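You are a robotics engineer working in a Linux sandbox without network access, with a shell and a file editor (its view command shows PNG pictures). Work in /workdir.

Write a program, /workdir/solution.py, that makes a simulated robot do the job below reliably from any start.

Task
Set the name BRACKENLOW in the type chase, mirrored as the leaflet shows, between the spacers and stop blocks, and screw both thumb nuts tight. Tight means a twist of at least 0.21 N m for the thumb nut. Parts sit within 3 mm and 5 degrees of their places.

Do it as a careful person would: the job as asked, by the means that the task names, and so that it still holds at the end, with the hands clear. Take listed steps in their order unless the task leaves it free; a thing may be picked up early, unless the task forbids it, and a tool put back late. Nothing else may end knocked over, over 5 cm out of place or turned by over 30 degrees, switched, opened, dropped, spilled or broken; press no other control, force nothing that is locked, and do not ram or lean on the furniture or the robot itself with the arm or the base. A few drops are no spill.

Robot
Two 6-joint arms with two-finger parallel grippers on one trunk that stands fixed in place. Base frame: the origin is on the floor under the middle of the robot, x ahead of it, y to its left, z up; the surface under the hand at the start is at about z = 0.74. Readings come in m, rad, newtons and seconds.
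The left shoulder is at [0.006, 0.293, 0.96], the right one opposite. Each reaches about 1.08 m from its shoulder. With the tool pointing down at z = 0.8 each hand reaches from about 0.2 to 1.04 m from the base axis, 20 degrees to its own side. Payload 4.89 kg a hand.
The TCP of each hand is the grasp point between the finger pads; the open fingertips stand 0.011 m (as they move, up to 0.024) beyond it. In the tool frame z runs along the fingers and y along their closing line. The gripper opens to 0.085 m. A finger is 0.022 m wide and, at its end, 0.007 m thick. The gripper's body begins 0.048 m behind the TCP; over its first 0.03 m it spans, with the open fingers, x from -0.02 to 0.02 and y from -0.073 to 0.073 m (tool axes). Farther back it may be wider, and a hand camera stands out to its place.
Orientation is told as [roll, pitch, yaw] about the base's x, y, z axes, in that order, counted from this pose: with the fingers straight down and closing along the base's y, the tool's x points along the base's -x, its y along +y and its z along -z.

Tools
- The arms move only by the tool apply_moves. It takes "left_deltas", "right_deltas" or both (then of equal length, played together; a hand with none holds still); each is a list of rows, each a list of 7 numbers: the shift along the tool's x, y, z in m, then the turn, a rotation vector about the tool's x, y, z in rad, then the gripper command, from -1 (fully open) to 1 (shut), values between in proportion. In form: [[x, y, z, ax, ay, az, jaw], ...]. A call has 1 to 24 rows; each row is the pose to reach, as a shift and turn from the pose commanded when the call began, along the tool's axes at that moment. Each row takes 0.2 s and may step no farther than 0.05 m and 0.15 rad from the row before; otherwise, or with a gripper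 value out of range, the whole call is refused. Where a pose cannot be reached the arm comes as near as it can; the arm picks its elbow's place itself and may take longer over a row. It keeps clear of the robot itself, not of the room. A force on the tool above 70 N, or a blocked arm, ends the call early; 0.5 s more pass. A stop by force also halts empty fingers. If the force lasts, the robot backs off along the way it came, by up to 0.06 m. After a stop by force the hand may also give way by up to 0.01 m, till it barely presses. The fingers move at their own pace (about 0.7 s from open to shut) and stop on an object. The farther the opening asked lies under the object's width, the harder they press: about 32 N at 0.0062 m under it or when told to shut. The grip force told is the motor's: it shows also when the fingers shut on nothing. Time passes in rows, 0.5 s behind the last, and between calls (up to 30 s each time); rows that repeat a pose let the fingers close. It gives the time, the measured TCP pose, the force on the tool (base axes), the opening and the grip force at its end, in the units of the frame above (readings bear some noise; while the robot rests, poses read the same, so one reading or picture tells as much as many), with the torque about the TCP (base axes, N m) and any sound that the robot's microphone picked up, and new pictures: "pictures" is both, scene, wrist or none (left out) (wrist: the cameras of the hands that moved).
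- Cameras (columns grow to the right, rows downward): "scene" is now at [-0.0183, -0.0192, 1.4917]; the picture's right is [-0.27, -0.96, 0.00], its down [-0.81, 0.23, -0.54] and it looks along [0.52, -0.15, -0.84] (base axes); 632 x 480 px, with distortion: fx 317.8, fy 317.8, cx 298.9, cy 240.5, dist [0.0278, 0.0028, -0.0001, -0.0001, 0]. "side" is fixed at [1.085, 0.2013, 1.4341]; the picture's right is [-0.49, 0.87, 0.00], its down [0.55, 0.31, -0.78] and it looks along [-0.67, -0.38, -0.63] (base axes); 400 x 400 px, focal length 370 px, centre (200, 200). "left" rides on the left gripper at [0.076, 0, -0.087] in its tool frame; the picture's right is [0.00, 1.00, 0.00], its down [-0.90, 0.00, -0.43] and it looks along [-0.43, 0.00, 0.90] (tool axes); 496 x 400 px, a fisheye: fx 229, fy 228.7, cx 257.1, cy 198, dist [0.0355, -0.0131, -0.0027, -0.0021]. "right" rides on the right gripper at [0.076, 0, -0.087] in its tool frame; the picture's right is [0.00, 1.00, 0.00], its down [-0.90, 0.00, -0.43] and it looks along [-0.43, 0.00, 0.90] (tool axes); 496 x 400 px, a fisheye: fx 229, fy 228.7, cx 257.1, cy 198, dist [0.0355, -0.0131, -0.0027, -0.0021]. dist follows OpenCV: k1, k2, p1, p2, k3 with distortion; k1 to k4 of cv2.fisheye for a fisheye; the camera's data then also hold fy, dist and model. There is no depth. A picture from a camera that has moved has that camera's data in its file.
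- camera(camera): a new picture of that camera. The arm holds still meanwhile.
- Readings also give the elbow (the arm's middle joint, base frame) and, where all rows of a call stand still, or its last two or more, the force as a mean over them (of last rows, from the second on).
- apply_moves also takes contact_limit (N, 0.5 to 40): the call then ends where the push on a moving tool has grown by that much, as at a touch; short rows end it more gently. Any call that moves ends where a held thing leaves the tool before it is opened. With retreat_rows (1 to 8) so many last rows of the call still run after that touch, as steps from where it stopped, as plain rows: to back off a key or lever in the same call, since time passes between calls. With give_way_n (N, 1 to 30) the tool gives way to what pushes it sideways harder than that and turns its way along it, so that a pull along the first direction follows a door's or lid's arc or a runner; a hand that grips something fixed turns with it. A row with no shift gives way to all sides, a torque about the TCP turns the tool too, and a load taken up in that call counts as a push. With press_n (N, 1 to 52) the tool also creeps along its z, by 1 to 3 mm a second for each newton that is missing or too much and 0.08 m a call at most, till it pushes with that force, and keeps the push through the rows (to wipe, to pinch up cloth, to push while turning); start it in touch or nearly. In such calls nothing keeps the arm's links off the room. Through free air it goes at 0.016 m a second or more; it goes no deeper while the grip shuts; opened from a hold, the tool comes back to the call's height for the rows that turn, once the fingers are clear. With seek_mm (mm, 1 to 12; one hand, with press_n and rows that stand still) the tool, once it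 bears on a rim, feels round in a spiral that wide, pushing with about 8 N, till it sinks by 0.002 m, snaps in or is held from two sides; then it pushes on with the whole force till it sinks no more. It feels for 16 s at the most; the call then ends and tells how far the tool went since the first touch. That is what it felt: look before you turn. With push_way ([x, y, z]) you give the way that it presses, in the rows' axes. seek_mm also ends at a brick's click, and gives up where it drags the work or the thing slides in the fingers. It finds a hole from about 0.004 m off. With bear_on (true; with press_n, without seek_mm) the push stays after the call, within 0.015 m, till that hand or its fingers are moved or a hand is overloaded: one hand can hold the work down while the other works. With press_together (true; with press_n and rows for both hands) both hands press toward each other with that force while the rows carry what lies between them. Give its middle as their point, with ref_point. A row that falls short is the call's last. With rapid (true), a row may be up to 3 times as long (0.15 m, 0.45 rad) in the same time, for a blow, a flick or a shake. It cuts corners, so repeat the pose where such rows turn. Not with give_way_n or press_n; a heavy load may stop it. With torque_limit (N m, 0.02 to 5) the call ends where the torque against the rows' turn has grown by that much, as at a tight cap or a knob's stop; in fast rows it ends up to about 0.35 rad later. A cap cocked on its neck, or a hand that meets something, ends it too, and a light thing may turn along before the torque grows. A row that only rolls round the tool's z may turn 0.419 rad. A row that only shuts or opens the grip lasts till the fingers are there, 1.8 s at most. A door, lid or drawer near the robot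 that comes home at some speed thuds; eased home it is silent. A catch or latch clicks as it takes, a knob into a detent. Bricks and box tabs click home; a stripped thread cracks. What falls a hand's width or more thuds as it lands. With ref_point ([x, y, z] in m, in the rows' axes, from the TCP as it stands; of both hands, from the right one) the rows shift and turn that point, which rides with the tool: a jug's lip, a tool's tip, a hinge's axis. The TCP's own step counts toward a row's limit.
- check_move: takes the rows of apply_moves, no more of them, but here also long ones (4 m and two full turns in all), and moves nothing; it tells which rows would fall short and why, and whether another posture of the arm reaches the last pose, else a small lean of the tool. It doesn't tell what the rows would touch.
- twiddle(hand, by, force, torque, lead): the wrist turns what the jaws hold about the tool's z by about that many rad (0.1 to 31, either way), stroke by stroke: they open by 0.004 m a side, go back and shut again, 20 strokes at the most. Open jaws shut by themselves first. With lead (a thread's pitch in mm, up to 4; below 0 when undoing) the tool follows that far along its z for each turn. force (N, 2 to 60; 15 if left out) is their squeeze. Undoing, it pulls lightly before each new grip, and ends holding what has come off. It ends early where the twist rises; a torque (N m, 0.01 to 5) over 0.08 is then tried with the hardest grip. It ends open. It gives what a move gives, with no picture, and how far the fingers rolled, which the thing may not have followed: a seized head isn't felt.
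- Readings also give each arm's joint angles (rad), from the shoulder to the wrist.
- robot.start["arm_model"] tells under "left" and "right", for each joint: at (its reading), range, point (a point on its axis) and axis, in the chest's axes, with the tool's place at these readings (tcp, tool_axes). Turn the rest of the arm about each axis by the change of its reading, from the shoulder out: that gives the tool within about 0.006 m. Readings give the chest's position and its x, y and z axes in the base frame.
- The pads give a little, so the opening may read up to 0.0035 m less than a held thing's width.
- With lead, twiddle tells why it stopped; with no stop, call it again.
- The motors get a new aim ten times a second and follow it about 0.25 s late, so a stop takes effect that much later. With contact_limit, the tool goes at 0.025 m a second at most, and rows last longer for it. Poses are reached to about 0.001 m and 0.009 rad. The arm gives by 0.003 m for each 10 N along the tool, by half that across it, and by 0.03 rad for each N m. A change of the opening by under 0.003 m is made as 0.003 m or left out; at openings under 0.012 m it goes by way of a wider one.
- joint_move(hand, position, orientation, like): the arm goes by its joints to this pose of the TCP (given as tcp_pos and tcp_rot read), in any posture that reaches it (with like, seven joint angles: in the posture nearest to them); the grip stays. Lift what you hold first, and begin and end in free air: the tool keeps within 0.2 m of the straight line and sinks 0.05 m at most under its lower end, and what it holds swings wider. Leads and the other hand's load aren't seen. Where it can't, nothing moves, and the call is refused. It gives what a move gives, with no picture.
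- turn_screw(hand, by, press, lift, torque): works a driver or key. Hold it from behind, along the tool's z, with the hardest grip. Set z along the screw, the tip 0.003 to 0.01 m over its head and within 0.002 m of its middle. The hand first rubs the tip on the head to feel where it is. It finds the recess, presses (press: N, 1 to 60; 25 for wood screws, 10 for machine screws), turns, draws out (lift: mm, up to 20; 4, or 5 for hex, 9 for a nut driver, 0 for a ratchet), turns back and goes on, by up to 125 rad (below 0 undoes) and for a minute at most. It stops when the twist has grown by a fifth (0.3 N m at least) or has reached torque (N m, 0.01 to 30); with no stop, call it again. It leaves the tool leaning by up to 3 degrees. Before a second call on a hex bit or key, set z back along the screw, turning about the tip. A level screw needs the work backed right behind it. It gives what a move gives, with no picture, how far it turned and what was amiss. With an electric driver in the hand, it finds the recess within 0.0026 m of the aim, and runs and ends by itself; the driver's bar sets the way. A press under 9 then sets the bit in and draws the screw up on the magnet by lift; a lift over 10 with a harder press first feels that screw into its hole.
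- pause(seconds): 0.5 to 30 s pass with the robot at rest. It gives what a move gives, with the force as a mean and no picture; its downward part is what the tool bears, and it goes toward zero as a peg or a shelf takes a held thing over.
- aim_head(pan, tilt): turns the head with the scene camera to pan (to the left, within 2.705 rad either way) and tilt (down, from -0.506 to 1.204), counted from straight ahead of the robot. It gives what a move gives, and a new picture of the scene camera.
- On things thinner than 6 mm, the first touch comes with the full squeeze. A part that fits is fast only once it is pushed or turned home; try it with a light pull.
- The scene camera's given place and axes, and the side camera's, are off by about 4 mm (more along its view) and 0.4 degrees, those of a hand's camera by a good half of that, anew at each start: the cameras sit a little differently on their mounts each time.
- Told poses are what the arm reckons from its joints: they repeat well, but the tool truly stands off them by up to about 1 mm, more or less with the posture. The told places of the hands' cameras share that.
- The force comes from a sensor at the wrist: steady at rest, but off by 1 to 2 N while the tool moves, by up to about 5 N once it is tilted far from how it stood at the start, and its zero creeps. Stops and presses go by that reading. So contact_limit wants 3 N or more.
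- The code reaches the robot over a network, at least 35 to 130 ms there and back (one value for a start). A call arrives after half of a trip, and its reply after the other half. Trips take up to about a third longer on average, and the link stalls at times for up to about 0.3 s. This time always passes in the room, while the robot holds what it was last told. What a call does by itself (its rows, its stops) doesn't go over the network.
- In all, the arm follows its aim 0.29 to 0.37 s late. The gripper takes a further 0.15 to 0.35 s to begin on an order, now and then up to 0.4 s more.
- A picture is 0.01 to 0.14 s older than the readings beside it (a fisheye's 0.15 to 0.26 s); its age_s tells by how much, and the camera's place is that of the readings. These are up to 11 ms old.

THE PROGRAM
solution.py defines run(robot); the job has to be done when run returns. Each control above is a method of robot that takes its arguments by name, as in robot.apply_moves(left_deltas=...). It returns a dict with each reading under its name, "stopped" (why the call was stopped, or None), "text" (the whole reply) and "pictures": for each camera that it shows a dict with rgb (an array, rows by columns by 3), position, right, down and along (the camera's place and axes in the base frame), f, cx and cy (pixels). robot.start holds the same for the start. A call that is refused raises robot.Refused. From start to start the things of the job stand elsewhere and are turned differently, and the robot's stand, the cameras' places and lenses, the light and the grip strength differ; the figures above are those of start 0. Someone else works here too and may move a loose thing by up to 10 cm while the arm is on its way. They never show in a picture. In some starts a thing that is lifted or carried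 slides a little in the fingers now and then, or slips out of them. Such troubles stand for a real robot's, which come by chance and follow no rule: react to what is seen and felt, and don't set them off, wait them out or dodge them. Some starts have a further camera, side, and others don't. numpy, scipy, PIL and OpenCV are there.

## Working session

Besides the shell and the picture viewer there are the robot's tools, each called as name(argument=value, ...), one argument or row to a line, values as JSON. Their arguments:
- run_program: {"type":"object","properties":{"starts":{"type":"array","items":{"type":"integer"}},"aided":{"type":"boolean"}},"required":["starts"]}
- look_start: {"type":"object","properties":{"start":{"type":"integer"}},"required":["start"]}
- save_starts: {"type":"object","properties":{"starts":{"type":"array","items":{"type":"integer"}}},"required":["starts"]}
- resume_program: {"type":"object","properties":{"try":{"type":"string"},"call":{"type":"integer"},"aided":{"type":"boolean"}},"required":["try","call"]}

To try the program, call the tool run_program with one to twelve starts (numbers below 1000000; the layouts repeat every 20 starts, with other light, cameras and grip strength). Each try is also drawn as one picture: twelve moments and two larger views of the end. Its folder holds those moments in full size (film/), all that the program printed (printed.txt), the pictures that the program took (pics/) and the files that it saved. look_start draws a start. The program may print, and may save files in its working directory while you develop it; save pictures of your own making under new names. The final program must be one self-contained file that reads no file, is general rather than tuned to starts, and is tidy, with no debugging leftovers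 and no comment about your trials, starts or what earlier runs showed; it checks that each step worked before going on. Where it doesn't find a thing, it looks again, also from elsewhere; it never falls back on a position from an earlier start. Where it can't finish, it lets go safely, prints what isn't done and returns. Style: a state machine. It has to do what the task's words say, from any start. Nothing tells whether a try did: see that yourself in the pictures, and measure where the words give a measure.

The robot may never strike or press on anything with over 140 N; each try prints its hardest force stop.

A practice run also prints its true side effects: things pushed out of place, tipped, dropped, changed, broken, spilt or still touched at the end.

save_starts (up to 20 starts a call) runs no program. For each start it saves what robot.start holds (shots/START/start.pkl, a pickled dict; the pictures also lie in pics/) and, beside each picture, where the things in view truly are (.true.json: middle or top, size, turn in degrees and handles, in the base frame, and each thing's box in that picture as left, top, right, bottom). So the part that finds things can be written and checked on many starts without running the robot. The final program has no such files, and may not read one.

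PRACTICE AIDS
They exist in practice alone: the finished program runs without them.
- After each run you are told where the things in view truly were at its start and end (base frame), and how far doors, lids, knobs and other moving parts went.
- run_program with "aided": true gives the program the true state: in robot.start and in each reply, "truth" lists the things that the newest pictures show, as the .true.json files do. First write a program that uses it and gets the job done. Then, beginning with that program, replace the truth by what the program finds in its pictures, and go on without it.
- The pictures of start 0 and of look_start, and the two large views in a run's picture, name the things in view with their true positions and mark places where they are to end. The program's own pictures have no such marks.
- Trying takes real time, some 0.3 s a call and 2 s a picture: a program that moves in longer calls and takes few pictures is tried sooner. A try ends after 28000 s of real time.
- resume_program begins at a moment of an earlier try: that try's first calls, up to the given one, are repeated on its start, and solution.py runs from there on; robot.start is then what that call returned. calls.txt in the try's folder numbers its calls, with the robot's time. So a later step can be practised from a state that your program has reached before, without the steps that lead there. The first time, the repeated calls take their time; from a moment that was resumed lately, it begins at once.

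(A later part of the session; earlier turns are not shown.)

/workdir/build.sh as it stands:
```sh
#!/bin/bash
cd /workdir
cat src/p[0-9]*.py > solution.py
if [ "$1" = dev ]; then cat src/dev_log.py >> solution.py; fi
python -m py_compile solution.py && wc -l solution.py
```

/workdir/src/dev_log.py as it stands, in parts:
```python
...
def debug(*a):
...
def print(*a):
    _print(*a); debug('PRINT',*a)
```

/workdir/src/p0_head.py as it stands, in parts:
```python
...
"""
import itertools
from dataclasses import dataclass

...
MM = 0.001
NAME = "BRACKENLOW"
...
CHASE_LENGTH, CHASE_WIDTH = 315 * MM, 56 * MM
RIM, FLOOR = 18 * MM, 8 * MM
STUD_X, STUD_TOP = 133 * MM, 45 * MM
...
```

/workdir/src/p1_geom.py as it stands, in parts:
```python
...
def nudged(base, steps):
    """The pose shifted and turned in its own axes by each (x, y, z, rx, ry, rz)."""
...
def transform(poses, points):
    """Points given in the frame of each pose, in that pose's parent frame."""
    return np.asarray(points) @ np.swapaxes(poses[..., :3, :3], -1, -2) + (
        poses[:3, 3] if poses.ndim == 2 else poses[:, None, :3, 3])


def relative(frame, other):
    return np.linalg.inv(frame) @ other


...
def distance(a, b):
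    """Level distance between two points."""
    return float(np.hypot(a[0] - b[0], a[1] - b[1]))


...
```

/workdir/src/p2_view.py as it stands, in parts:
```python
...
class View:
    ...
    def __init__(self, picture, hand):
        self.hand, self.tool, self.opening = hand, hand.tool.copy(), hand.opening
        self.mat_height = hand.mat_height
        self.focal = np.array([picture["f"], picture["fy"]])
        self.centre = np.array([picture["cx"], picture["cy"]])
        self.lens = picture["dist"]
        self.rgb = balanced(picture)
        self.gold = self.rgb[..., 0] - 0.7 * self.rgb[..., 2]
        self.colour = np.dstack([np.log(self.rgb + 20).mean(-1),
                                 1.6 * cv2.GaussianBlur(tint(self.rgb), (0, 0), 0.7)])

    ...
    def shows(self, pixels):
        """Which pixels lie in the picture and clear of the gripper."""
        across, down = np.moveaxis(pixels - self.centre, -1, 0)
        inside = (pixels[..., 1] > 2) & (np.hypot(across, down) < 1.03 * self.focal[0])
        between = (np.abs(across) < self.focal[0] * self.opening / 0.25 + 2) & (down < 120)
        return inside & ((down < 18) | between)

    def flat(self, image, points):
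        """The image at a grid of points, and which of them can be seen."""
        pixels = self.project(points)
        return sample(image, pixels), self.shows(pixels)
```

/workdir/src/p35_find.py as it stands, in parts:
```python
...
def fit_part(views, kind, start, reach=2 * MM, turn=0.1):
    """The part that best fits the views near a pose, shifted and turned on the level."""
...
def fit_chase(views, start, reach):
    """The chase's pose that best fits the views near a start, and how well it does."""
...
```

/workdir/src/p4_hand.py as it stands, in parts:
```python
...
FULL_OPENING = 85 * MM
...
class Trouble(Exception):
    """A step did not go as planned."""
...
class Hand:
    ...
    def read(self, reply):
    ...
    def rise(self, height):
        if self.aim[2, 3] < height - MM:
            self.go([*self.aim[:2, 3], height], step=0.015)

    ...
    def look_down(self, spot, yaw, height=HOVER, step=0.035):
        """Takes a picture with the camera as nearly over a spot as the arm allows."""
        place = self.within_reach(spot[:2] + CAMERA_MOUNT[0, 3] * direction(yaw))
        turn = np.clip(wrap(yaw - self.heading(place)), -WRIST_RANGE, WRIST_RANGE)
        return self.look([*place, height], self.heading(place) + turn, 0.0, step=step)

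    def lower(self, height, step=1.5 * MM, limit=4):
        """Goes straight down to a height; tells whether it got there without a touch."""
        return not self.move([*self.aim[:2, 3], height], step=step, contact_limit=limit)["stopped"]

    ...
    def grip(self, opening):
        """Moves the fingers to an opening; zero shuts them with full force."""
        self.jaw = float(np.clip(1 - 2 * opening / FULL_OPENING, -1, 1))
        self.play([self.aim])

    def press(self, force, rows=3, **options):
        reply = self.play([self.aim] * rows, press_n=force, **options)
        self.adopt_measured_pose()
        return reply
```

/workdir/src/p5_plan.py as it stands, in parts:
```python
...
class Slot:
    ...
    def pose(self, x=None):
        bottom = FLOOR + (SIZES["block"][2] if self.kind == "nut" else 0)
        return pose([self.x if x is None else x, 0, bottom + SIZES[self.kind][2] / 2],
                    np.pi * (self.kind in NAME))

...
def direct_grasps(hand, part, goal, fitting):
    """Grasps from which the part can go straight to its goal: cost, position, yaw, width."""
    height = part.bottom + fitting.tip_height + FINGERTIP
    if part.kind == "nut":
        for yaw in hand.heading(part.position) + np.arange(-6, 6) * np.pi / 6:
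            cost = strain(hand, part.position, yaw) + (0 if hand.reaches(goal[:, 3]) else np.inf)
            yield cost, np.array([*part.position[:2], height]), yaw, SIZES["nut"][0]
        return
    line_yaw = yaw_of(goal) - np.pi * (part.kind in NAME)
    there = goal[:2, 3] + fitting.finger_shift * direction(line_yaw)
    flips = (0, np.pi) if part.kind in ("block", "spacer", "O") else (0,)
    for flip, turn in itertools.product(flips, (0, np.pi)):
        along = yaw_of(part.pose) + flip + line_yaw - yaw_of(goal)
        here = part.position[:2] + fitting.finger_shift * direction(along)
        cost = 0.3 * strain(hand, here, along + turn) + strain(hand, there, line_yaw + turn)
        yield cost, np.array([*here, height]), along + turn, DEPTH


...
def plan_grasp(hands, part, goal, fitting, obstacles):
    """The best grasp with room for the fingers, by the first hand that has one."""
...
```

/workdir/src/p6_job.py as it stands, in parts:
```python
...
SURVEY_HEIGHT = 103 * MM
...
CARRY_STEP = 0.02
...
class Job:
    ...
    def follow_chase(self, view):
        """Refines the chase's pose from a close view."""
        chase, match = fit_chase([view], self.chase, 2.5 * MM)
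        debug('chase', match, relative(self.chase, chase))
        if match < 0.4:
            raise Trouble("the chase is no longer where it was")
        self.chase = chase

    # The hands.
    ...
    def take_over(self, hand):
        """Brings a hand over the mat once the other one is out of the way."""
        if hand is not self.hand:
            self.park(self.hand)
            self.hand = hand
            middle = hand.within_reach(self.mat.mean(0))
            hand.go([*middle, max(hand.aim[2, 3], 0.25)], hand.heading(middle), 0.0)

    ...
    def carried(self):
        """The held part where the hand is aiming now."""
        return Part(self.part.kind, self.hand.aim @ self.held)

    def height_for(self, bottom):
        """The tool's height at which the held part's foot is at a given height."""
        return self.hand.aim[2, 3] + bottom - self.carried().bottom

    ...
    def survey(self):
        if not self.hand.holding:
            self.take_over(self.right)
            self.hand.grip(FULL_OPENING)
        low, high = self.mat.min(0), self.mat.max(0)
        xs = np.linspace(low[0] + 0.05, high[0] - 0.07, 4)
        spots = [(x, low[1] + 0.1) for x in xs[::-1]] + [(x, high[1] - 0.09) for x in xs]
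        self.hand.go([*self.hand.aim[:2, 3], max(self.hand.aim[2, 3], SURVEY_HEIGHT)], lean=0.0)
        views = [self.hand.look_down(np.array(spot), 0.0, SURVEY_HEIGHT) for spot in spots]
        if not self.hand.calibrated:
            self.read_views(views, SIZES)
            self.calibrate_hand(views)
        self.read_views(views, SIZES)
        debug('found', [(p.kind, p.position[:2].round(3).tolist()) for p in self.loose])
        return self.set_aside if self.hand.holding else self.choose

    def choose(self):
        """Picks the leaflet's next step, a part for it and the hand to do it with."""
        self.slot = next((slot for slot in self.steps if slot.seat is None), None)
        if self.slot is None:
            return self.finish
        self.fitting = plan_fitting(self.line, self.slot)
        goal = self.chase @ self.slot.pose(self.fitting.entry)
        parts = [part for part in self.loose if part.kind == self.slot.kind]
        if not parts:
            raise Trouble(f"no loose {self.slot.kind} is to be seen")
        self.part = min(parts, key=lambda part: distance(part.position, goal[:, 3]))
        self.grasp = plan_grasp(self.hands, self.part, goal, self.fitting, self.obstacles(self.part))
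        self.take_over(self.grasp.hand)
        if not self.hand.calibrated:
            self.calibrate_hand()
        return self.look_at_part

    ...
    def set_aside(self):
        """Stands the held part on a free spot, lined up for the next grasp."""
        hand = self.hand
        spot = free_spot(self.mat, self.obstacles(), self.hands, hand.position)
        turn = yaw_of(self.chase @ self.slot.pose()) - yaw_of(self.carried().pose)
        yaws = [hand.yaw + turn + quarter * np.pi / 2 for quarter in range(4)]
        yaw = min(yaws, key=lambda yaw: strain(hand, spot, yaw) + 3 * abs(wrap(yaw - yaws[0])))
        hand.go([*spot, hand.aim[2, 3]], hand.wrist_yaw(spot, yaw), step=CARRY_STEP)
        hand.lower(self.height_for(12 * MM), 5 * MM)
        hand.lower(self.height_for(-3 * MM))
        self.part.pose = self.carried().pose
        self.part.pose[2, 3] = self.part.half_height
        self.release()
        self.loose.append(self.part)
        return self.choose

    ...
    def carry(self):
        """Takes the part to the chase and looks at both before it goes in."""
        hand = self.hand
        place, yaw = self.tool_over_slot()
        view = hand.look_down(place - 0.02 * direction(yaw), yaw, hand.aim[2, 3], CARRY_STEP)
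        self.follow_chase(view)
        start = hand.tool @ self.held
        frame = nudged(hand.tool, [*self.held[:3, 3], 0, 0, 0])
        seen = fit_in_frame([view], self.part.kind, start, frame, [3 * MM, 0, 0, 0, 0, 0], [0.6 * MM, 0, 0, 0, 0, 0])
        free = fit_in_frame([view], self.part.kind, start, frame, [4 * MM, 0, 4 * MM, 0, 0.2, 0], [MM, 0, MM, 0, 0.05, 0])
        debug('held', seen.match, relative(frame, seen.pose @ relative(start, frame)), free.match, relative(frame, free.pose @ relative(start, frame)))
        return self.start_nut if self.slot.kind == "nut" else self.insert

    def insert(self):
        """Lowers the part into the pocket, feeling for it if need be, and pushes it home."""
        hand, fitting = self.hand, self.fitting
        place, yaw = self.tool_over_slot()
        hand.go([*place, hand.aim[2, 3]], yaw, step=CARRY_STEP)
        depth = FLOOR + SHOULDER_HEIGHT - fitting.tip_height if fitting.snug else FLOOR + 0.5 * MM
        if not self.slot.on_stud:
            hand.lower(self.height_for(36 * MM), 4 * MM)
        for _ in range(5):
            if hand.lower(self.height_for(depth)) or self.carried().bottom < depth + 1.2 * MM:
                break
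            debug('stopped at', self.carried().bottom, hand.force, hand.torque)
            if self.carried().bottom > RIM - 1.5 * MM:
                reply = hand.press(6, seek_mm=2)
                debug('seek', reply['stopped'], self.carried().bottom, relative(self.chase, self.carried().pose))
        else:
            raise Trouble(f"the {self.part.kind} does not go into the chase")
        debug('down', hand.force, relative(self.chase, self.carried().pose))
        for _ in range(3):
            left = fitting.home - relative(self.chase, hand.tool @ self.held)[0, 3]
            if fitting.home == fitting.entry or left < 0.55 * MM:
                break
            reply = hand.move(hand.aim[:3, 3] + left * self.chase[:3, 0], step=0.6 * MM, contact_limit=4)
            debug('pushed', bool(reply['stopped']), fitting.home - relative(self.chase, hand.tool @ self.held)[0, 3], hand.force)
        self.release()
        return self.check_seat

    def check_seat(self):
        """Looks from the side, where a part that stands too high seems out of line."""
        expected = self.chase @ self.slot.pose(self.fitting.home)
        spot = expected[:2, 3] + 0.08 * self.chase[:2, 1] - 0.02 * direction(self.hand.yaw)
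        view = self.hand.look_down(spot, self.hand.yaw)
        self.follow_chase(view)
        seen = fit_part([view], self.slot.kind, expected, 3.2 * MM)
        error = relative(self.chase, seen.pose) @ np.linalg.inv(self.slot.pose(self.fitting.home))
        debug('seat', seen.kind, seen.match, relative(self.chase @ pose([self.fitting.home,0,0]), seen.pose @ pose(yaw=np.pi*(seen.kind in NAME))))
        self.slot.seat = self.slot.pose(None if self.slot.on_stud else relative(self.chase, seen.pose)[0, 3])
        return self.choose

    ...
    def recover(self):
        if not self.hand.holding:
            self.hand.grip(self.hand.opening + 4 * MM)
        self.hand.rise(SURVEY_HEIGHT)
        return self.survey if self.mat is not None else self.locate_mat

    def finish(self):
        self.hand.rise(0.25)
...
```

View /workdir/v/g.png

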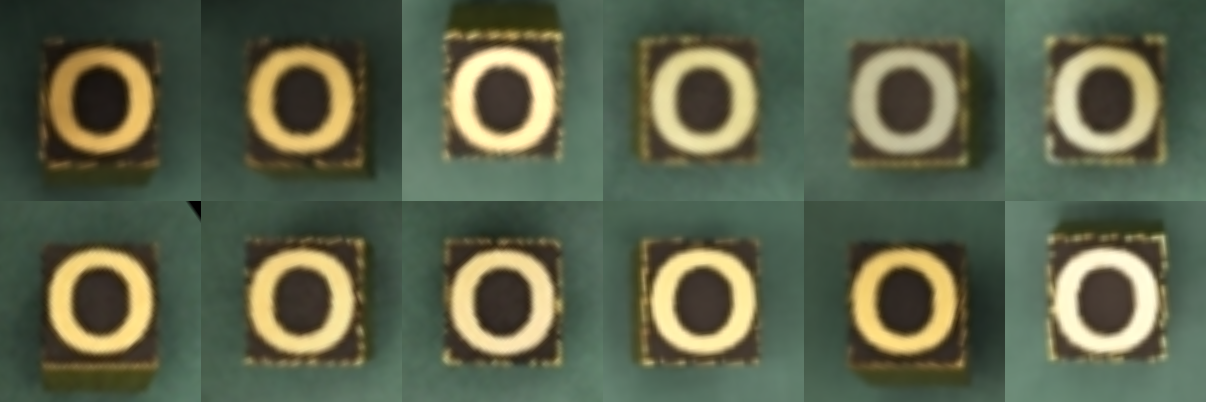

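```bash
cd /workdir && python - <<'E'
import re
def sub(path, old, new):
    s=open(path).read(); assert s.count(old)==1,(path,old,s.count(old)); open(path,'w').write(s.replace(old,new))
sub('src/p0_head.py','import itertools\n','import copy\nimport itertools\n')
sub('src/p2_view.py','''        self.hand, self.tool, self.opening = hand, hand.tool.copy(), hand.opening
        self.mat_height = hand.mat_height
''','''        self.hand, self.tool, self.opening = hand, hand.tool.copy(), hand.opening
        self.mat_height, self.last_row = hand.mat_height, -20 if hand.holding else 18
''')
sub('src/p2_view.py','''        between = (np.abs(across) < self.focal[0] * self.opening / 0.25 + 2) & (down < 120)
        return inside & ((down < 18) | between)
''','''        between = (np.abs(across) < self.focal[0] * self.opening / 0.25 + 2) & (down < 120)
        return inside & ((down < self.last_row) | between & (self.last_row > 0))

    def of_load(self):
        """The same view with the held part left in."""
        view = copy.copy(self)
        view.last_row = 18
        return view
''')
sub('src/p5_plan.py','("block", "spacer", "O")','("block", "spacer")')
sub('src/p6_job.py','("block", "spacer", "O")','("block", "spacer")')
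sub('src/p6_job.py','''        if match < 0.4:
            raise Trouble("the chase is no longer where it was")
        self.chase = chase
''','''        here = [self.slot.x, 0, 0]
        if match < 0.4 or distance(transform(chase, here), transform(self.chase, here)) > 1.5 * MM:
            end = transform(self.chase, [np.copysign(CHASE_LENGTH / 2, self.slot.x), 0, 0])
            other = self.hand.look_down(end, self.hand.yaw, self.hand.aim[2, 3], CARRY_STEP)
            chase, match = fit_chase([view, other], self.chase, 5 * MM)
            debug('chase again', match, relative(self.chase, chase))
            if match < 0.45:
                raise Trouble("the chase is no longer where it was")
        self.chase = chase
''')
sub('src/p6_job.py','''        self.grasp = plan_grasp(self.hands, self.part''','''        if self.part.kind == "O" and self.part.pose[:3, 0] @ goal[:3, 0] < 0:
            self.part.pose = self.part.pose @ pose(yaw=np.pi)
        self.grasp = plan_grasp(self.hands, self.part''')
sub('src/p6_job.py','''        self.follow_chase(view)
        start = hand.tool @ self.held
        frame = nudged(hand.tool, [*self.held[:3, 3], 0, 0, 0])
''','''        if not hand.holding:
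            raise Trouble(f"the {self.part.kind} has slipped out of the fingers")
        start = hand.tool @ self.held
        frame = nudged(hand.tool, [*self.held[:3, 3], 0, 0, 0])
        self.follow_chase(view)
        if not self.slot.on_stud:
            before = self.line[self.line.index(self.slot) - 1]
            seen = fit_part([view], before.kind, self.chase @ before.seat, 3.2 * MM)
            debug('before', seen.kind, seen.match, relative(self.chase @ pose([before.seat[0, 3],0,0]), seen.pose @ pose(yaw=np.pi*(seen.kind in NAME))))
        view = view.of_load()
''')
sub('src/p6_job.py','''        return self.start_nut if self.slot.kind''','''        if distance(seen.position, start[:3, 3]) > 1.8 * MM:
            print("slid", self.part.kind)
            return self.set_aside
        return self.start_nut if self.slot.kind''')
s=open('src/p6_job.py').read()
a=s.index('        for _ in range(5):\n            if hand.lower(self.height_for(depth))'); b=s.index("        debug('down'")
s=s[:a]+'''        for seeks_left in (2, 1, 0):
            if hand.lower(self.height_for(depth)) or self.carried().bottom < RIM - 3 * MM:
                break
            bottom = self.carried().bottom
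            debug('stopped at', bottom, hand.force, hand.torque)
            on_stud = self.slot.on_stud and bottom > STUD_TOP - 4 * MM
            if not seeks_left or not (on_stud or bottom < RIM + 3 * MM):
                raise Trouble(f"the {self.part.kind} does not go into the chase")
            reply = hand.press(6, seek_mm=2)
            debug('seek', reply['stopped'], self.carried().bottom, relative(self.chase, self.carried().pose))
        if not hand.holding:
            raise Trouble(f"the {self.part.kind} has slipped out of the fingers")
'''+s[b:]
open('src/p6_job.py','w').write(s)
sub('src/p6_job.py','''        error = relative(self.chase, seen.pose) @ np.linalg.inv(self.slot.pose(self.fitting.home))
''','')
sub('src/p6_job.py','''        self.slot.seat = self.slot.pose(None if''','''        if not seen.fits or distance(seen.position, expected[:3, 3]) > 2.2 * MM:
            raise Trouble(f"the {seen.kind} does not sit in its place")
        self.slot.seat = self.slot.pose(None if''')
sub('src/p6_job.py','''            self.hand.grip(self.hand.opening + 4 * MM)
        self.hand.rise(SURVEY_HEIGHT)
''','''            self.hand.grip(self.hand.opening + 4 * MM)
        self.hand.rise(SURVEY_HEIGHT)
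        if self.hand.holding:
            return self.set_aside
''')
sub('src/p6_job.py','''        if not self.hand.holding:
            self.take_over(self.right)
            self.hand.grip(FULL_OPENING)
''','''        self.take_over(self.right)
        self.hand.grip(FULL_OPENING)
''')
sub('src/p6_job.py','return self.set_aside if self.hand.holding else self.choose','return self.choose')
E
./build.sh dev
```

```text
1294 solution.py
```

run_program(
  starts=[1,2,4,5,6,7,8,9,10,11,12,14],
  aided=true,
)

```text
start 1: the program ran to its end; ended at 370 s after 174 calls; force stops 0; side effects: none; picture: runs/013_start1/film.png
truly, at the start (base frame, m): type chase middle [0.439, -0.241, 0.765], turned -178.0 degrees; brass letter w middle [0.439, -0.045, 0.755], turned -163.0 degrees; brass letter o middle [0.576, -0.093, 0.755], turned -3.0 degrees; brass letter l middle [0.578, -0.027, 0.755], turned 180.0 degrees; brass letter n middle [0.349, -0.1, 0.755], turned 46.0 degrees; brass letter e middle [0.297, -0.065, 0.755], turned 152.0 degrees; brass letter k middle [0.649, -0.104, 0.755], turned 178.0 degrees; brass letter c middle [0.619, -0.057, 0.755], turned -58.0 degrees; brass letter a middle [0.341, -0.055, 0.755], turned -178.0 degrees; brass letter r middle [0.507, -0.045, 0.755], turned 178.0 degrees; brass letter b middle [0.513, -0.108, 0.755], turned -174.0 degrees; silver spacer middle [0.473, -0.1, 0.753], turned -159.0 degrees; black stop block middle [0.635, -0.183, 0.755], turned -168.0 degrees; silver spacer middle [0.413, -0.123, 0.753], turned 166.0 degrees; black stop block middle [0.3, -0.253, 0.755], turned -152.0 degrees; thumb nut middle [0.637, -0.238, 0.75], turned -165.0 degrees
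truly, at the end (base frame, m): type chase middle [0.439, -0.241, 0.765], turned -178.0 degrees; brass letter w middle [0.528, -0.185, 0.763], turned -178.0 degrees; brass letter o middle [0.502, -0.186, 0.763], turned 2.0 degrees; brass letter l middle [0.482, -0.186, 0.763], turned -178.0 degrees; brass letter n middle [0.462, -0.186, 0.763], turned -178.0 degrees; brass letter e middle [0.319, -0.071, 0.751], turned 11.0 degrees; brass letter k middle [0.649, -0.104, 0.755], turned 178.0 degrees; brass letter c middle [0.619, -0.057, 0.755], turned -58.0 degrees; brass letter a middle [0.342, -0.055, 0.755], turned -177.0 degrees; brass letter r middle [0.507, -0.045, 0.755], turned 178.0 degrees; brass letter b middle [0.513, -0.108, 0.755], turned -174.0 degrees; silver spacer middle [0.548, -0.184, 0.761], turned -178.0 degrees; black stop block middle [0.57, -0.184, 0.763], turned -179.0 degrees; silver spacer middle [0.413, -0.123, 0.753], turned 166.0 degrees; black stop block middle [0.304, -0.192, 0.763], turned -179.0 degrees; thumb nut middle [0.637, -0.238, 0.75], turned -165.0 degrees
pick: the right hand's move ended early: stopped in row 4 (right hand): the held thing left the tool; the commanded pose is now the measured one
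choose: no loose E is to be seen
choose: no loose E is to be seen
choose: no loose E is to be seen
Not done: E, K, C, A, R, B, spacer, nut, nut
cpu 27.1

start 2: the program ran to its end; ended at 1022 s after 352 calls; force stops 0; side effects: none; picture: runs/013_start2/film.png
truly, at the start (base frame, m): type chase middle [0.464, -0.231, 0.765], turned -177.0 degrees; brass letter w middle [0.363, -0.11, 0.755], turned 180.0 degrees; brass letter o middle [0.569, -0.108, 0.755], turned 178.0 degrees; brass letter l middle [0.601, -0.064, 0.755], turned 53.0 degrees; brass letter n middle [0.251, -0.144, 0.755], turned -166.0 degrees; brass letter e middle [0.36, -0.05, 0.755], turned -163.0 degrees; brass letter k middle [0.649, -0.098, 0.755], turned -146.0 degrees; brass letter c middle [0.644, -0.042, 0.755], turned 169.0 degrees; brass letter a middle [0.28, -0.028, 0.755], turned -167.0 degrees; brass letter r middle [0.534, -0.04, 0.755], turned 163.0 degrees; brass letter b middle [0.472, -0.06, 0.755], turned -174.0 degrees; silver spacer middle [0.477, -0.108, 0.753], turned 149.0 degrees; black stop block middle [0.639, -0.174, 0.755], turned -172.0 degrees; silver spacer middle [0.422, -0.069, 0.753], turned -151.0 degrees; black stop block middle [0.28, -0.208, 0.755], turned -173.0 degrees; thumb nut middle [0.66, -0.268, 0.75], turned 159.0 degrees
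truly, at the end (base frame, m): type chase middle [0.464, -0.232, 0.765], turned -177.0 degrees; brass letter w middle [0.552, -0.174, 0.763], turned -177.0 degrees; brass letter o middle [0.526, -0.175, 0.763], turned -177.0 degrees; brass letter l middle [0.506, -0.176, 0.763], turned -177.0 degrees; brass letter n middle [0.487, -0.177, 0.763], turned -176.0 degrees; brass letter e middle [0.467, -0.178, 0.763], turned -176.0 degrees; brass letter k middle [0.448, -0.179, 0.763], turned -177.0 degrees; brass letter c middle [0.429, -0.181, 0.763], turned -177.0 degrees; brass letter a middle [0.408, -0.181, 0.763], turned -176.0 degrees; brass letter r middle [0.388, -0.183, 0.763], turned -176.0 degrees; brass letter b middle [0.367, -0.183, 0.763], turned -177.0 degrees; silver spacer middle [0.572, -0.172, 0.761], turned -177.0 degrees; black stop block middle [0.594, -0.171, 0.763], turned -177.0 degrees; silver spacer middle [0.351, -0.185, 0.761], turned -176.0 degrees; black stop block middle [0.328, -0.185, 0.763], turned -177.0 degrees; thumb nut middle [0.594, -0.172, 0.782], turned -157.0 degrees
survey: the mat is not where it should be felt
survey: the mat is not where it should be felt
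survey: the mat is not where it should be felt
The name is set and locked.
cpu 28.0

start 4: the program ran to its end; ended at 372 s after 157 calls; force stops 0; side effects: none; picture: runs/013_start4/film.png
truly, at the start (base frame, m): type chase middle [0.428, -0.251, 0.765], turned -179.0 degrees; brass letter w middle [0.371, -0.104, 0.755], turned 64.0 degrees; brass letter o middle [0.573, -0.115, 0.755], turned -177.0 degrees; brass letter l middle [0.574, -0.059, 0.755], turned -161.0 degrees; brass letter n middle [0.39, -0.044, 0.755], turned 170.0 degrees; brass letter e middle [0.325, -0.029, 0.755], turned 151.0 degrees; brass letter k middle [0.642, -0.173, 0.755], turned -127.0 degrees; brass letter c middle [0.622, -0.026, 0.755], turned -157.0 degrees; brass letter a middle [0.269, -0.09, 0.755], turned 136.0 degrees; brass letter r middle [0.502, -0.035, 0.755], turned -146.0 degrees; brass letter b middle [0.51, -0.098, 0.755], turned 163.0 degrees; silver spacer middle [0.457, -0.078, 0.753], turned 177.0 degrees; black stop block middle [0.488, -0.282, 0.755], turned -160.0 degrees; silver spacer middle [0.475, -0.139, 0.753], turned 177.0 degrees; black stop block middle [0.291, -0.275, 0.755], turned -166.0 degrees; thumb nut middle [0.639, -0.282, 0.75], turned 155.0 degrees
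truly, at the end (base frame, m): type chase middle [0.428, -0.251, 0.765], turned -179.0 degrees; brass letter w middle [0.517, -0.197, 0.763], turned -179.0 degrees; brass letter o middle [0.528, -0.122, 0.755], turned -145.0 degrees; brass letter l middle [0.574, -0.059, 0.755], turned -161.0 degrees; brass letter n middle [0.44, -0.123, 0.755], turned 170.0 degrees; brass letter e middle [0.325, -0.029, 0.755], turned 151.0 degrees; brass letter k middle [0.642, -0.173, 0.755], turned -127.0 degrees; brass letter c middle [0.622, -0.026, 0.755], turned -157.0 degrees; brass letter a middle [0.269, -0.09, 0.755], turned 136.0 degrees; brass letter r middle [0.502, -0.035, 0.755], turned -146.0 degrees; brass letter b middle [0.51, -0.096, 0.755], turned 164.0 degrees; silver spacer middle [0.457, -0.078, 0.753], turned 177.0 degrees; black stop block middle [0.56, -0.195, 0.763], turned -179.0 degrees; silver spacer middle [0.537, -0.196, 0.761], turned -178.0 degrees; black stop block middle [0.294, -0.202, 0.763], turned -179.0 degrees; thumb nut middle [0.639, -0.282, 0.75], turned 155.0 degrees
pick: the right hand's move ended early: stopped in row 4 (right hand): the held thing left the tool; the commanded pose is now the measured one
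carry: the right hand's move ended early: stopped in row 8 (right hand): the held thing left the tool; the commanded pose is now the measured one
choose: no loose O is to be seen
choose: no loose O is to be seen
Not done: O, L, N, E, K, C, A, R, B, spacer, nut, nut
cpu 31.6

start 5: the program ran to its end; ended at 611 s after 289 calls; force stops 0; side effects: none; picture: runs/013_start5/film.png
truly, at the start (base frame, m): type chase middle [0.451, -0.246, 0.765], turned -179.0 degrees; brass letter w middle [0.446, -0.063, 0.755], turned -178.0 degrees; brass letter o middle [0.571, -0.115, 0.755], turned 159.0 degrees; brass letter l middle [0.554, -0.046, 0.755], turned 151.0 degrees; brass letter n middle [0.346, -0.088, 0.755], turned 176.0 degrees; brass letter e middle [0.342, -0.132, 0.755], turned -144.0 degrees; brass letter k middle [0.66, -0.161, 0.755], turned 42.0 degrees; brass letter c middle [0.632, -0.034, 0.755], turned -142.0 degrees; brass letter a middle [0.258, -0.066, 0.755], turned -167.0 degrees; brass letter r middle [0.499, -0.04, 0.755], turned 163.0 degrees; brass letter b middle [0.388, -0.061, 0.755], turned 157.0 degrees; silver spacer middle [0.528, -0.132, 0.753], turned -179.0 degrees; black stop block middle [0.569, -0.254, 0.755], turned -144.0 degrees; silver spacer middle [0.433, -0.131, 0.753], turned 180.0 degrees; black stop block middle [0.277, -0.226, 0.755], turned -171.0 degrees; thumb nut middle [0.646, -0.238, 0.75], turned -171.0 degrees
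truly, at the end (base frame, m): type chase middle [0.451, -0.246, 0.765], turned -179.0 degrees; brass letter w middle [0.541, -0.192, 0.763], turned -180.0 degrees; brass letter o middle [0.515, -0.192, 0.763], turned -180.0 degrees; brass letter l middle [0.495, -0.192, 0.763], turned -180.0 degrees; brass letter n middle [0.476, -0.193, 0.763], turned -180.0 degrees; brass letter e middle [0.456, -0.193, 0.763], turned 180.0 degrees; brass letter k middle [0.437, -0.193, 0.763], turned 180.0 degrees; brass letter c middle [0.418, -0.193, 0.763], turned -179.0 degrees; brass letter a middle [0.397, -0.194, 0.763], turned -180.0 degrees; brass letter r middle [0.376, -0.193, 0.763], turned -179.0 degrees; brass letter b middle [0.356, -0.193, 0.763], turned -179.0 degrees; silver spacer middle [0.561, -0.191, 0.761], turned -180.0 degrees; black stop block middle [0.583, -0.191, 0.763], turned -180.0 degrees; silver spacer middle [0.457, -0.131, 0.749], turned -146.0 degrees; black stop block middle [0.318, -0.194, 0.763], turned -180.0 degrees; thumb nut middle [0.646, -0.238, 0.75], turned -171.0 degrees
pick: the fingers met something on the way to the N
pick: the right hand's move ended early: stopped in row 4 (right hand): the held thing left the tool; the commanded pose is now the measured one
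pick: the fingers did not close on the spacer
pick: the fingers did not close on the spacer
Not done: spacer, nut, nut
cpu 23.6

start 6: the program ran to its end; ended at 941 s after 300 calls; force stops 0; side effects: none; picture: runs/013_start6/film.png
truly, at the start (base frame, m): type chase middle [0.445, -0.285, 0.765], turned 180.0 degrees; brass letter w middle [0.365, -0.158, 0.755], turned -173.0 degrees; brass letter o middle [0.638, -0.272, 0.755], turned 168.0 degrees; brass letter l middle [0.571, -0.103, 0.755], turned 174.0 degrees; brass letter n middle [0.356, -0.102, 0.755], turned -69.0 degrees; brass letter e middle [0.259, -0.161, 0.755], turned 179.0 degrees; brass letter k middle [0.645, -0.21, 0.755], turned -167.0 degrees; brass letter c middle [0.637, -0.127, 0.755], turned -172.0 degrees; brass letter a middle [0.286, -0.073, 0.755], turned 167.0 degrees; brass letter r middle [0.598, -0.146, 0.755], turned -167.0 degrees; brass letter b middle [0.512, -0.124, 0.755], turned 147.0 degrees; silver spacer middle [0.463, -0.144, 0.753], turned -178.0 degrees; black stop block middle [0.529, -0.342, 0.755], turned -148.0 degrees; silver spacer middle [0.417, -0.111, 0.753], turned 179.0 degrees; black stop block middle [0.333, -0.325, 0.755], turned 161.0 degrees; thumb nut middle [0.635, -0.327, 0.75], turned -178.0 degrees
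truly, at the end (base frame, m): type chase middle [0.445, -0.285, 0.765], turned 180.0 degrees; brass letter w middle [0.536, -0.233, 0.763], turned 179.0 degrees; brass letter o middle [0.51, -0.233, 0.763], turned 179.0 degrees; brass letter l middle [0.49, -0.232, 0.763], turned 179.0 degrees; brass letter n middle [0.471, -0.232, 0.763], turned -180.0 degrees; brass letter e middle [0.451, -0.232, 0.763], turned -180.0 degrees; brass letter k middle [0.432, -0.232, 0.763], turned 180.0 degrees; brass letter c middle [0.412, -0.232, 0.763], turned 179.0 degrees; brass letter a middle [0.392, -0.232, 0.763], turned 179.0 degrees; brass letter r middle [0.371, -0.232, 0.763], turned 179.0 degrees; brass letter b middle [0.351, -0.231, 0.763], turned 179.0 degrees; silver spacer middle [0.556, -0.233, 0.761], turned 179.0 degrees; black stop block middle [0.578, -0.233, 0.763], turned 179.0 degrees; silver spacer middle [0.335, -0.232, 0.761], turned 177.0 degrees; black stop block middle [0.312, -0.231, 0.763], turned 180.0 degrees; thumb nut middle [0.578, -0.233, 0.782], turned -134.0 degrees
The name is set and locked.
cpu 17.9

start 7: the program ran to its end; ended at 1079 s after 353 calls; force stops 0; side effects: none; picture: runs/013_start7/film.png
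truly, at the start (base frame, m): type chase middle [0.439, -0.245, 0.765], turned 179.0 degrees; brass letter w middle [0.436, -0.061, 0.755], turned -179.0 degrees; brass letter o middle [0.565, -0.1, 0.755], turned 177.0 degrees; brass letter l middle [0.604, -0.038, 0.755], turned 153.0 degrees; brass letter n middle [0.375, -0.056, 0.755], turned 174.0 degrees; brass letter e middle [0.343, -0.132, 0.755], turned -5.0 degrees; brass letter k middle [0.65, -0.111, 0.755], turned 180.0 degrees; brass letter c middle [0.607, -0.089, 0.755], turned -164.0 degrees; brass letter a middle [0.286, -0.043, 0.755], turned -164.0 degrees; brass letter r middle [0.504, -0.026, 0.755], turned -153.0 degrees; brass letter b middle [0.525, -0.11, 0.755], turned 177.0 degrees; silver spacer middle [0.383, -0.12, 0.753], turned -157.0 degrees; black stop block middle [0.637, -0.158, 0.755], turned 155.0 degrees; silver spacer middle [0.43, -0.111, 0.753], turned 154.0 degrees; black stop block middle [0.254, -0.171, 0.755], turned -162.0 degrees; thumb nut middle [0.63, -0.23, 0.75], turned -178.0 degrees
truly, at the end (base frame, m): type chase middle [0.439, -0.245, 0.765], turned 179.0 degrees; brass letter w middle [0.531, -0.194, 0.763], turned 179.0 degrees; brass letter o middle [0.505, -0.193, 0.763], turned 179.0 degrees; brass letter l middle [0.486, -0.193, 0.763], turned 179.0 degrees; brass letter n middle [0.467, -0.193, 0.763], turned 179.0 degrees; brass letter e middle [0.447, -0.193, 0.763], turned 179.0 degrees; brass letter k middle [0.428, -0.192, 0.763], turned 179.0 degrees; brass letter c middle [0.407, -0.192, 0.763], turned 179.0 degrees; brass letter a middle [0.387, -0.192, 0.763], turned 179.0 degrees; brass letter r middle [0.366, -0.19, 0.763],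 turned 179.0 degrees; brass letter b middle [0.346, -0.19, 0.763], turned 179.0 degrees; silver spacer middle [0.329, -0.19, 0.761], turned 179.0 degrees; black stop block middle [0.573, -0.195, 0.763], turned 179.0 degrees; silver spacer middle [0.551, -0.194, 0.761], turned 179.0 degrees; black stop block middle [0.307, -0.19, 0.763], turned 179.0 degrees; thumb nut middle [0.573, -0.195, 0.782], turned -148.0 degrees
pick: the right hand's move ended early: stopped in row 4 (right hand): the held thing left the tool; the commanded pose is now the measured one
pick: the right hand's move ended early: stopped in row 4 (right hand): the held thing left the tool; the commanded pose is now the measured one
slid B
The name is set and locked.
cpu 24.1

start 8: the program ran to its end; ended at 1105 s after 358 calls; force stops 0; side effects: none; picture: runs/013_start8/film.png
truly, at the start (base frame, m): type chase middle [0.445, -0.348, 0.765], turned -180.0 degrees; brass letter w middle [0.444, -0.163, 0.755], turned 160.0 degrees; brass letter o middle [0.575, -0.228, 0.755], turned 165.0 degrees; brass letter l middle [0.557, -0.145, 0.755], turned -169.0 degrees; brass letter n middle [0.353, -0.142, 0.755], turned 152.0 degrees; brass letter e middle [0.291, -0.18, 0.755], turned 160.0 degrees; brass letter k middle [0.643, -0.204, 0.755], turned -153.0 degrees; brass letter c middle [0.631, -0.133, 0.755], turned 170.0 degrees; brass letter a middle [0.255, -0.266, 0.755], turned 93.0 degrees; brass letter r middle [0.502, -0.136, 0.755], turned 172.0 degrees; brass letter b middle [0.51, -0.195, 0.755], turned 161.0 degrees; silver spacer middle [0.379, -0.197, 0.753], turned 169.0 degrees; black stop block middle [0.573, -0.343, 0.755], turned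 -165.0 degrees; silver spacer middle [0.336, -0.228, 0.753], turned -164.0 degrees; black stop block middle [0.337, -0.371, 0.755], turned -147.0 degrees; thumb nut middle [0.634, -0.323, 0.75], turned 172.0 degrees
truly, at the end (base frame, m): type chase middle [0.445, -0.348, 0.765], turned 180.0 degrees; brass letter w middle [0.537, -0.294, 0.763], turned 180.0 degrees; brass letter o middle [0.511, -0.295, 0.763], turned 179.0 degrees; brass letter l middle [0.491, -0.295, 0.763], turned 179.0 degrees; brass letter n middle [0.472, -0.294, 0.763], turned 179.0 degrees; brass letter e middle [0.452, -0.295, 0.763], turned 179.0 degrees; brass letter k middle [0.433, -0.295, 0.763], turned 179.0 degrees; brass letter c middle [0.413, -0.295, 0.763], turned 179.0 degrees; brass letter a middle [0.393, -0.294, 0.763], turned 179.0 degrees; brass letter r middle [0.372, -0.294, 0.763], turned 179.0 degrees; brass letter b middle [0.352, -0.294, 0.763], turned 180.0 degrees; silver spacer middle [0.557, -0.295, 0.761], turned 180.0 degrees; black stop block middle [0.579, -0.295, 0.763], turned 180.0 degrees; silver spacer middle [0.336, -0.294, 0.761], turned 180.0 degrees; black stop block middle [0.312, -0.294, 0.763], turned 179.0 degrees; thumb nut middle [0.578, -0.295, 0.782], turned -148.0 degrees
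insert: the block does not go into the chase
insert: the block does not go into the chase
The name is set and locked.
cpu 18.2

start 9: the program ran to its end; ended at 1048 s after 343 calls; force stops 0; side effects: none; picture: runs/013_start9/film.png
truly, at the start (base frame, m): type chase middle [0.44, -0.24, 0.765], turned -179.0 degrees; brass letter w middle [0.434, -0.042, 0.755], turned 179.0 degrees; brass letter o middle [0.573, -0.118, 0.755], turned -48.0 degrees; brass letter l middle [0.584, -0.048, 0.755], turned -173.0 degrees; brass letter n middle [0.26, -0.124, 0.755], turned -172.0 degrees; brass letter e middle [0.25, -0.181, 0.755], turned 158.0 degrees; brass letter k middle [0.642, -0.098, 0.755], turned -168.0 degrees; brass letter c middle [0.634, -0.035, 0.755], turned 173.0 degrees; brass letter a middle [0.254, -0.059, 0.755], turned 180.0 degrees; brass letter r middle [0.538, -0.039, 0.755], turned -169.0 degrees; brass letter b middle [0.496, -0.062, 0.755], turned -154.0 degrees; silver spacer middle [0.458, -0.105, 0.753], turned 167.0 degrees; black stop block middle [0.509, -0.284, 0.755], turned -156.0 degrees; silver spacer middle [0.381, -0.102, 0.753], turned -150.0 degrees; black stop block middle [0.33, -0.236, 0.755], turned -175.0 degrees; thumb nut middle [0.633, -0.292, 0.75], turned 171.0 degrees
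truly, at the end (base frame, m): type chase middle [0.44, -0.239, 0.765], turned -179.0 degrees; brass letter w middle [0.53, -0.184, 0.763], turned -178.0 degrees; brass letter o middle [0.504, -0.185, 0.763], turned 2.0 degrees; brass letter l middle [0.484, -0.185, 0.763], turned -178.0 degrees; brass letter n middle [0.465, -0.186, 0.763], turned -179.0 degrees; brass letter e middle [0.445, -0.186, 0.763], turned -179.0 degrees; brass letter k middle [0.426, -0.186, 0.763], turned -179.0 degrees; brass letter c middle [0.407, -0.188, 0.763], turned -178.0 degrees; brass letter a middle [0.387, -0.188, 0.763], turned -178.0 degrees; brass letter r middle [0.366, -0.188, 0.763], turned -178.0 degrees; brass letter b middle [0.345, -0.189, 0.763], turned -179.0 degrees; silver spacer middle [0.329, -0.189, 0.761], turned 179.0 degrees; black stop block middle [0.572, -0.184, 0.763], turned -179.0 degrees; silver spacer middle [0.55, -0.184, 0.761], turned -178.0 degrees; black stop block middle [0.305, -0.19, 0.763], turned -179.0 degrees; thumb nut middle [0.572, -0.183, 0.782], turned -152.0 degrees
look_at_part: the spacer is no longer where it was
pick: the right hand's move ended early: stopped in row 4 (right hand): the held thing left the tool; the commanded pose is now the measured one
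The name is set and locked.
cpu 30.2

start 10: the program ran to its end; ended at 972 s after 313 calls; force stops 0; side effects: none; picture: runs/013_start10/film.png
truly, at the start (base frame, m): type chase middle [0.445, -0.248, 0.765], turned -180.0 degrees; brass letter w middle [0.365, -0.088, 0.755], turned -165.0 degrees; brass letter o middle [0.582, -0.112, 0.755], turned 146.0 degrees; brass letter l middle [0.615, -0.033, 0.755], turned -154.0 degrees; brass letter n middle [0.416, -0.041, 0.755], turned -34.0 degrees; brass letter e middle [0.287, -0.091, 0.755], turned 80.0 degrees; brass letter k middle [0.647, -0.134, 0.755], turned -169.0 degrees; brass letter c middle [0.514, -0.06, 0.755], turned 156.0 degrees; brass letter a middle [0.352, -0.037, 0.755], turned 104.0 degrees; brass letter r middle [0.464, -0.048, 0.755], turned -166.0 degrees; brass letter b middle [0.521, -0.13, 0.755], turned -167.0 degrees; silver spacer middle [0.457, -0.123, 0.753], turned 174.0 degrees; black stop block middle [0.535, -0.248, 0.755], turned -159.0 degrees; silver spacer middle [0.395, -0.137, 0.753], turned -161.0 degrees; black stop block middle [0.253, -0.169, 0.755], turned -159.0 degrees; thumb nut middle [0.637, -0.246, 0.75], turned -178.0 degrees
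truly, at the end (base frame, m): type chase middle [0.445, -0.248, 0.765], turned -180.0 degrees; brass letter w middle [0.535, -0.194, 0.763], turned -180.0 degrees; brass letter o middle [0.509, -0.195, 0.763], turned -180.0 degrees; brass letter l middle [0.49, -0.194, 0.763], turned -180.0 degrees; brass letter n middle [0.47, -0.195, 0.763], turned 180.0 degrees; brass letter e middle [0.45, -0.195, 0.763], turned 180.0 degrees; brass letter k middle [0.432, -0.195, 0.763], turned -180.0 degrees; brass letter c middle [0.411, -0.195, 0.763], turned -180.0 degrees; brass letter a middle [0.391, -0.195, 0.763], turned -179.0 degrees; brass letter r middle [0.371, -0.195, 0.763], turned -179.0 degrees; brass letter b middle [0.351, -0.195, 0.763], turned -180.0 degrees; silver spacer middle [0.555, -0.194, 0.761], turned -180.0 degrees; black stop block middle [0.578, -0.195, 0.763], turned 180.0 degrees; silver spacer middle [0.335, -0.195, 0.761], turned -179.0 degrees; black stop block middle [0.312, -0.195, 0.763], turned 180.0 degrees; thumb nut middle [0.578, -0.195, 0.782], turned -137.0 degrees
The name is set and locked.
cpu 18.2

start 11: the program ran to its end; ended at 929 s after 298 calls; force stops 0; side effects: none; picture: runs/013_start11/film.png
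truly, at the start (base frame, m): type chase middle [0.445, -0.248, 0.765], turned 180.0 degrees; brass letter w middle [0.382, -0.115, 0.755], turned -158.0 degrees; brass letter o middle [0.642, -0.176, 0.755], turned -159.0 degrees; brass letter l middle [0.621, -0.068, 0.755], turned 73.0 degrees; brass letter n middle [0.424, -0.039, 0.755], turned -170.0 degrees; brass letter e middle [0.323, -0.111, 0.755], turned 169.0 degrees; brass letter k middle [0.577, -0.136, 0.755], turned 168.0 degrees; brass letter c middle [0.638, -0.12, 0.755], turned -166.0 degrees; brass letter a middle [0.264, -0.09, 0.755], turned -154.0 degrees; brass letter r middle [0.522, -0.051, 0.755], turned 176.0 degrees; brass letter b middle [0.528, -0.116, 0.755], turned -177.0 degrees; silver spacer middle [0.473, -0.061, 0.753], turned -169.0 degrees; black stop block middle [0.546, -0.259, 0.755], turned -166.0 degrees; silver spacer middle [0.464, -0.135, 0.753], turned 165.0 degrees; black stop block middle [0.266, -0.173, 0.755], turned 148.0 degrees; thumb nut middle [0.639, -0.287, 0.75], turned 153.0 degrees
truly, at the end (base frame, m): type chase middle [0.445, -0.248, 0.765], turned 180.0 degrees; brass letter w middle [0.536, -0.196, 0.763], turned 180.0 degrees; brass letter o middle [0.51, -0.195, 0.763], turned 180.0 degrees; brass letter l middle [0.49, -0.196, 0.763], turned 179.0 degrees; brass letter n middle [0.471, -0.195, 0.763], turned 180.0 degrees; brass letter e middle [0.451, -0.195, 0.763], turned 180.0 degrees; brass letter k middle [0.432, -0.195, 0.763], turned 180.0 degrees; brass letter c middle [0.413, -0.195, 0.763], turned 180.0 degrees; brass letter a middle [0.393, -0.195, 0.763], turned 179.0 degrees; brass letter r middle [0.372, -0.195, 0.763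], turned 179.0 degrees; brass letter b middle [0.351, -0.194, 0.763], turned -180.0 degrees; silver spacer middle [0.335, -0.194, 0.761], turned -179.0 degrees; black stop block middle [0.578, -0.195, 0.763], turned 180.0 degrees; silver spacer middle [0.556, -0.195, 0.761], turned 180.0 degrees; black stop block middle [0.312, -0.195, 0.763], turned 180.0 degrees; thumb nut middle [0.578, -0.195, 0.782], turned -160.0 degrees
The name is set and locked.
cpu 16.6

start 12: the program ran to its end; ended at 1142 s after 372 calls; force stops 0; side effects: none; picture: runs/013_start12/film.png
truly, at the start (base frame, m): type chase middle [0.445, -0.238, 0.765], turned -176.0 degrees; brass letter w middle [0.471, -0.051, 0.755], turned -146.0 degrees; brass letter o middle [0.584, -0.09, 0.755], turned 86.0 degrees; brass letter l middle [0.633, -0.161, 0.755], turned -175.0 degrees; brass letter n middle [0.255, -0.087, 0.755], turned -162.0 degrees; brass letter e middle [0.304, -0.057, 0.755], turned 166.0 degrees; brass letter k middle [0.64, -0.1, 0.755], turned 55.0 degrees; brass letter c middle [0.616, -0.032, 0.755], turned 178.0 degrees; brass letter a middle [0.371, -0.024, 0.755], turned 168.0 degrees; brass letter r middle [0.519, -0.046, 0.755], turned 179.0 degrees; brass letter b middle [0.523, -0.105, 0.755], turned -62.0 degrees; silver spacer middle [0.381, -0.072, 0.753], turned -28.0 degrees; black stop block middle [0.507, -0.271, 0.755], turned -173.0 degrees; silver spacer middle [0.389, -0.114, 0.753], turned 178.0 degrees; black stop block middle [0.368, -0.254, 0.755], turned 179.0 degrees; thumb nut middle [0.649, -0.232, 0.75], turned -177.0 degrees
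truly, at the end (base frame, m): type chase middle [0.445, -0.239, 0.765], turned -176.0 degrees; brass letter w middle [0.531, -0.179, 0.763], turned -176.0 degrees; brass letter o middle [0.505, -0.181, 0.763], turned 5.0 degrees; brass letter l middle [0.485, -0.182, 0.763], turned -175.0 degrees; brass letter n middle [0.466, -0.184, 0.763], turned -176.0 degrees; brass letter e middle [0.446, -0.186, 0.763], turned -176.0 degrees; brass letter k middle [0.428, -0.187, 0.763], turned -176.0 degrees; brass letter c middle [0.408, -0.188, 0.763], turned -176.0 degrees; brass letter a middle [0.388, -0.19, 0.763], turned -176.0 degrees; brass letter r middle [0.367, -0.192, 0.763], turned -176.0 degrees; brass letter b middle [0.347, -0.193, 0.763], turned -176.0 degrees; silver spacer middle [0.33, -0.194, 0.761], turned 4.0 degrees; black stop block middle [0.573, -0.176, 0.763], turned -176.0 degrees; silver spacer middle [0.551, -0.177, 0.761], turned -176.0 degrees; black stop block middle [0.308, -0.196, 0.763], turned -176.0 degrees; thumb nut middle [0.574, -0.176, 0.782], turned -136.0 degrees
pick: the right hand's move ended early: stopped in row 4 (right hand): the held thing left the tool; the commanded pose is now the measured one
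carry: the right hand's move ended early: stopped in row 6 (right hand): the held thing left the tool; the commanded pose is now the measured one
pick: the right hand's move ended early: stopped in row 4 (right hand): the held thing left the tool; the commanded pose is now the measured one
slid A
The name is set and locked.
cpu 32.7

start 14: the program ran to its end; ended at 405 s after 192 calls; force stops 0; side effects: none; picture: runs/013_start14/film.png
truly, at the start (base frame, m): type chase middle [0.448, -0.226, 0.765], turned -179.0 degrees; brass letter w middle [0.479, -0.056, 0.755], turned 170.0 degrees; brass letter o middle [0.583, -0.09, 0.755], turned 146.0 degrees; brass letter l middle [0.569, -0.039, 0.755], turned -170.0 degrees; brass letter n middle [0.384, -0.08, 0.755], turned -169.0 degrees; brass letter e middle [0.248, -0.143, 0.755], turned 175.0 degrees; brass letter k middle [0.645, -0.155, 0.755], turned 173.0 degrees; brass letter c middle [0.636, -0.04, 0.755], turned 143.0 degrees; brass letter a middle [0.271, -0.051, 0.755], turned -171.0 degrees; brass letter r middle [0.632, -0.093, 0.755], turned -58.0 degrees; brass letter b middle [0.531, -0.055, 0.755], turned 164.0 degrees; silver spacer middle [0.517, -0.101, 0.753], turned 167.0 degrees; black stop block middle [0.555, -0.266, 0.755], turned 163.0 degrees; silver spacer middle [0.435, -0.071, 0.753], turned -162.0 degrees; black stop block middle [0.345, -0.258, 0.755], turned 168.0 degrees; thumb nut middle [0.64, -0.25, 0.75], turned -175.0 degrees
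truly, at the end (base frame, m): type chase middle [0.448, -0.226, 0.765], turned -179.0 degrees; brass letter w middle [0.538, -0.172, 0.763], turned -179.0 degrees; brass letter o middle [0.512, -0.172, 0.763], turned -179.0 degrees; brass letter l middle [0.492, -0.173, 0.763], turned -179.0 degrees; brass letter n middle [0.473, -0.173, 0.763], turned -179.0 degrees; brass letter e middle [0.328, -0.112, 0.751], turned 159.0 degrees; brass letter k middle [0.645, -0.155, 0.755], turned 173.0 degrees; brass letter c middle [0.636, -0.04, 0.755], turned 143.0 degrees; brass letter a middle [0.271, -0.051, 0.755], turned -171.0 degrees; brass letter r middle [0.632, -0.093, 0.755], turned -58.0 degrees; brass letter b middle [0.531, -0.055, 0.755], turned 164.0 degrees; silver spacer middle [0.558, -0.171, 0.761], turned -179.0 degrees; black stop block middle [0.58, -0.171, 0.763], turned -179.0 degrees; silver spacer middle [0.435, -0.071, 0.753], turned -162.0 degrees; black stop block middle [0.314, -0.176, 0.763], turned -179.0 degrees; thumb nut middle [0.64, -0.25, 0.75], turned -175.0 degrees
insert: the block does not go into the chase
insert: the block does not go into the chase
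pick: the right hand's move ended early: stopped in row 4 (right hand): the held thing left the tool; the commanded pose is now the measured one
carry: the right hand's move ended early: stopped in row 8 (right hand): the held thing left the tool; the commanded pose is now the measured one
Not done: E, K, C, A, R, B, spacer, nut, nut
cpu 19.6
```

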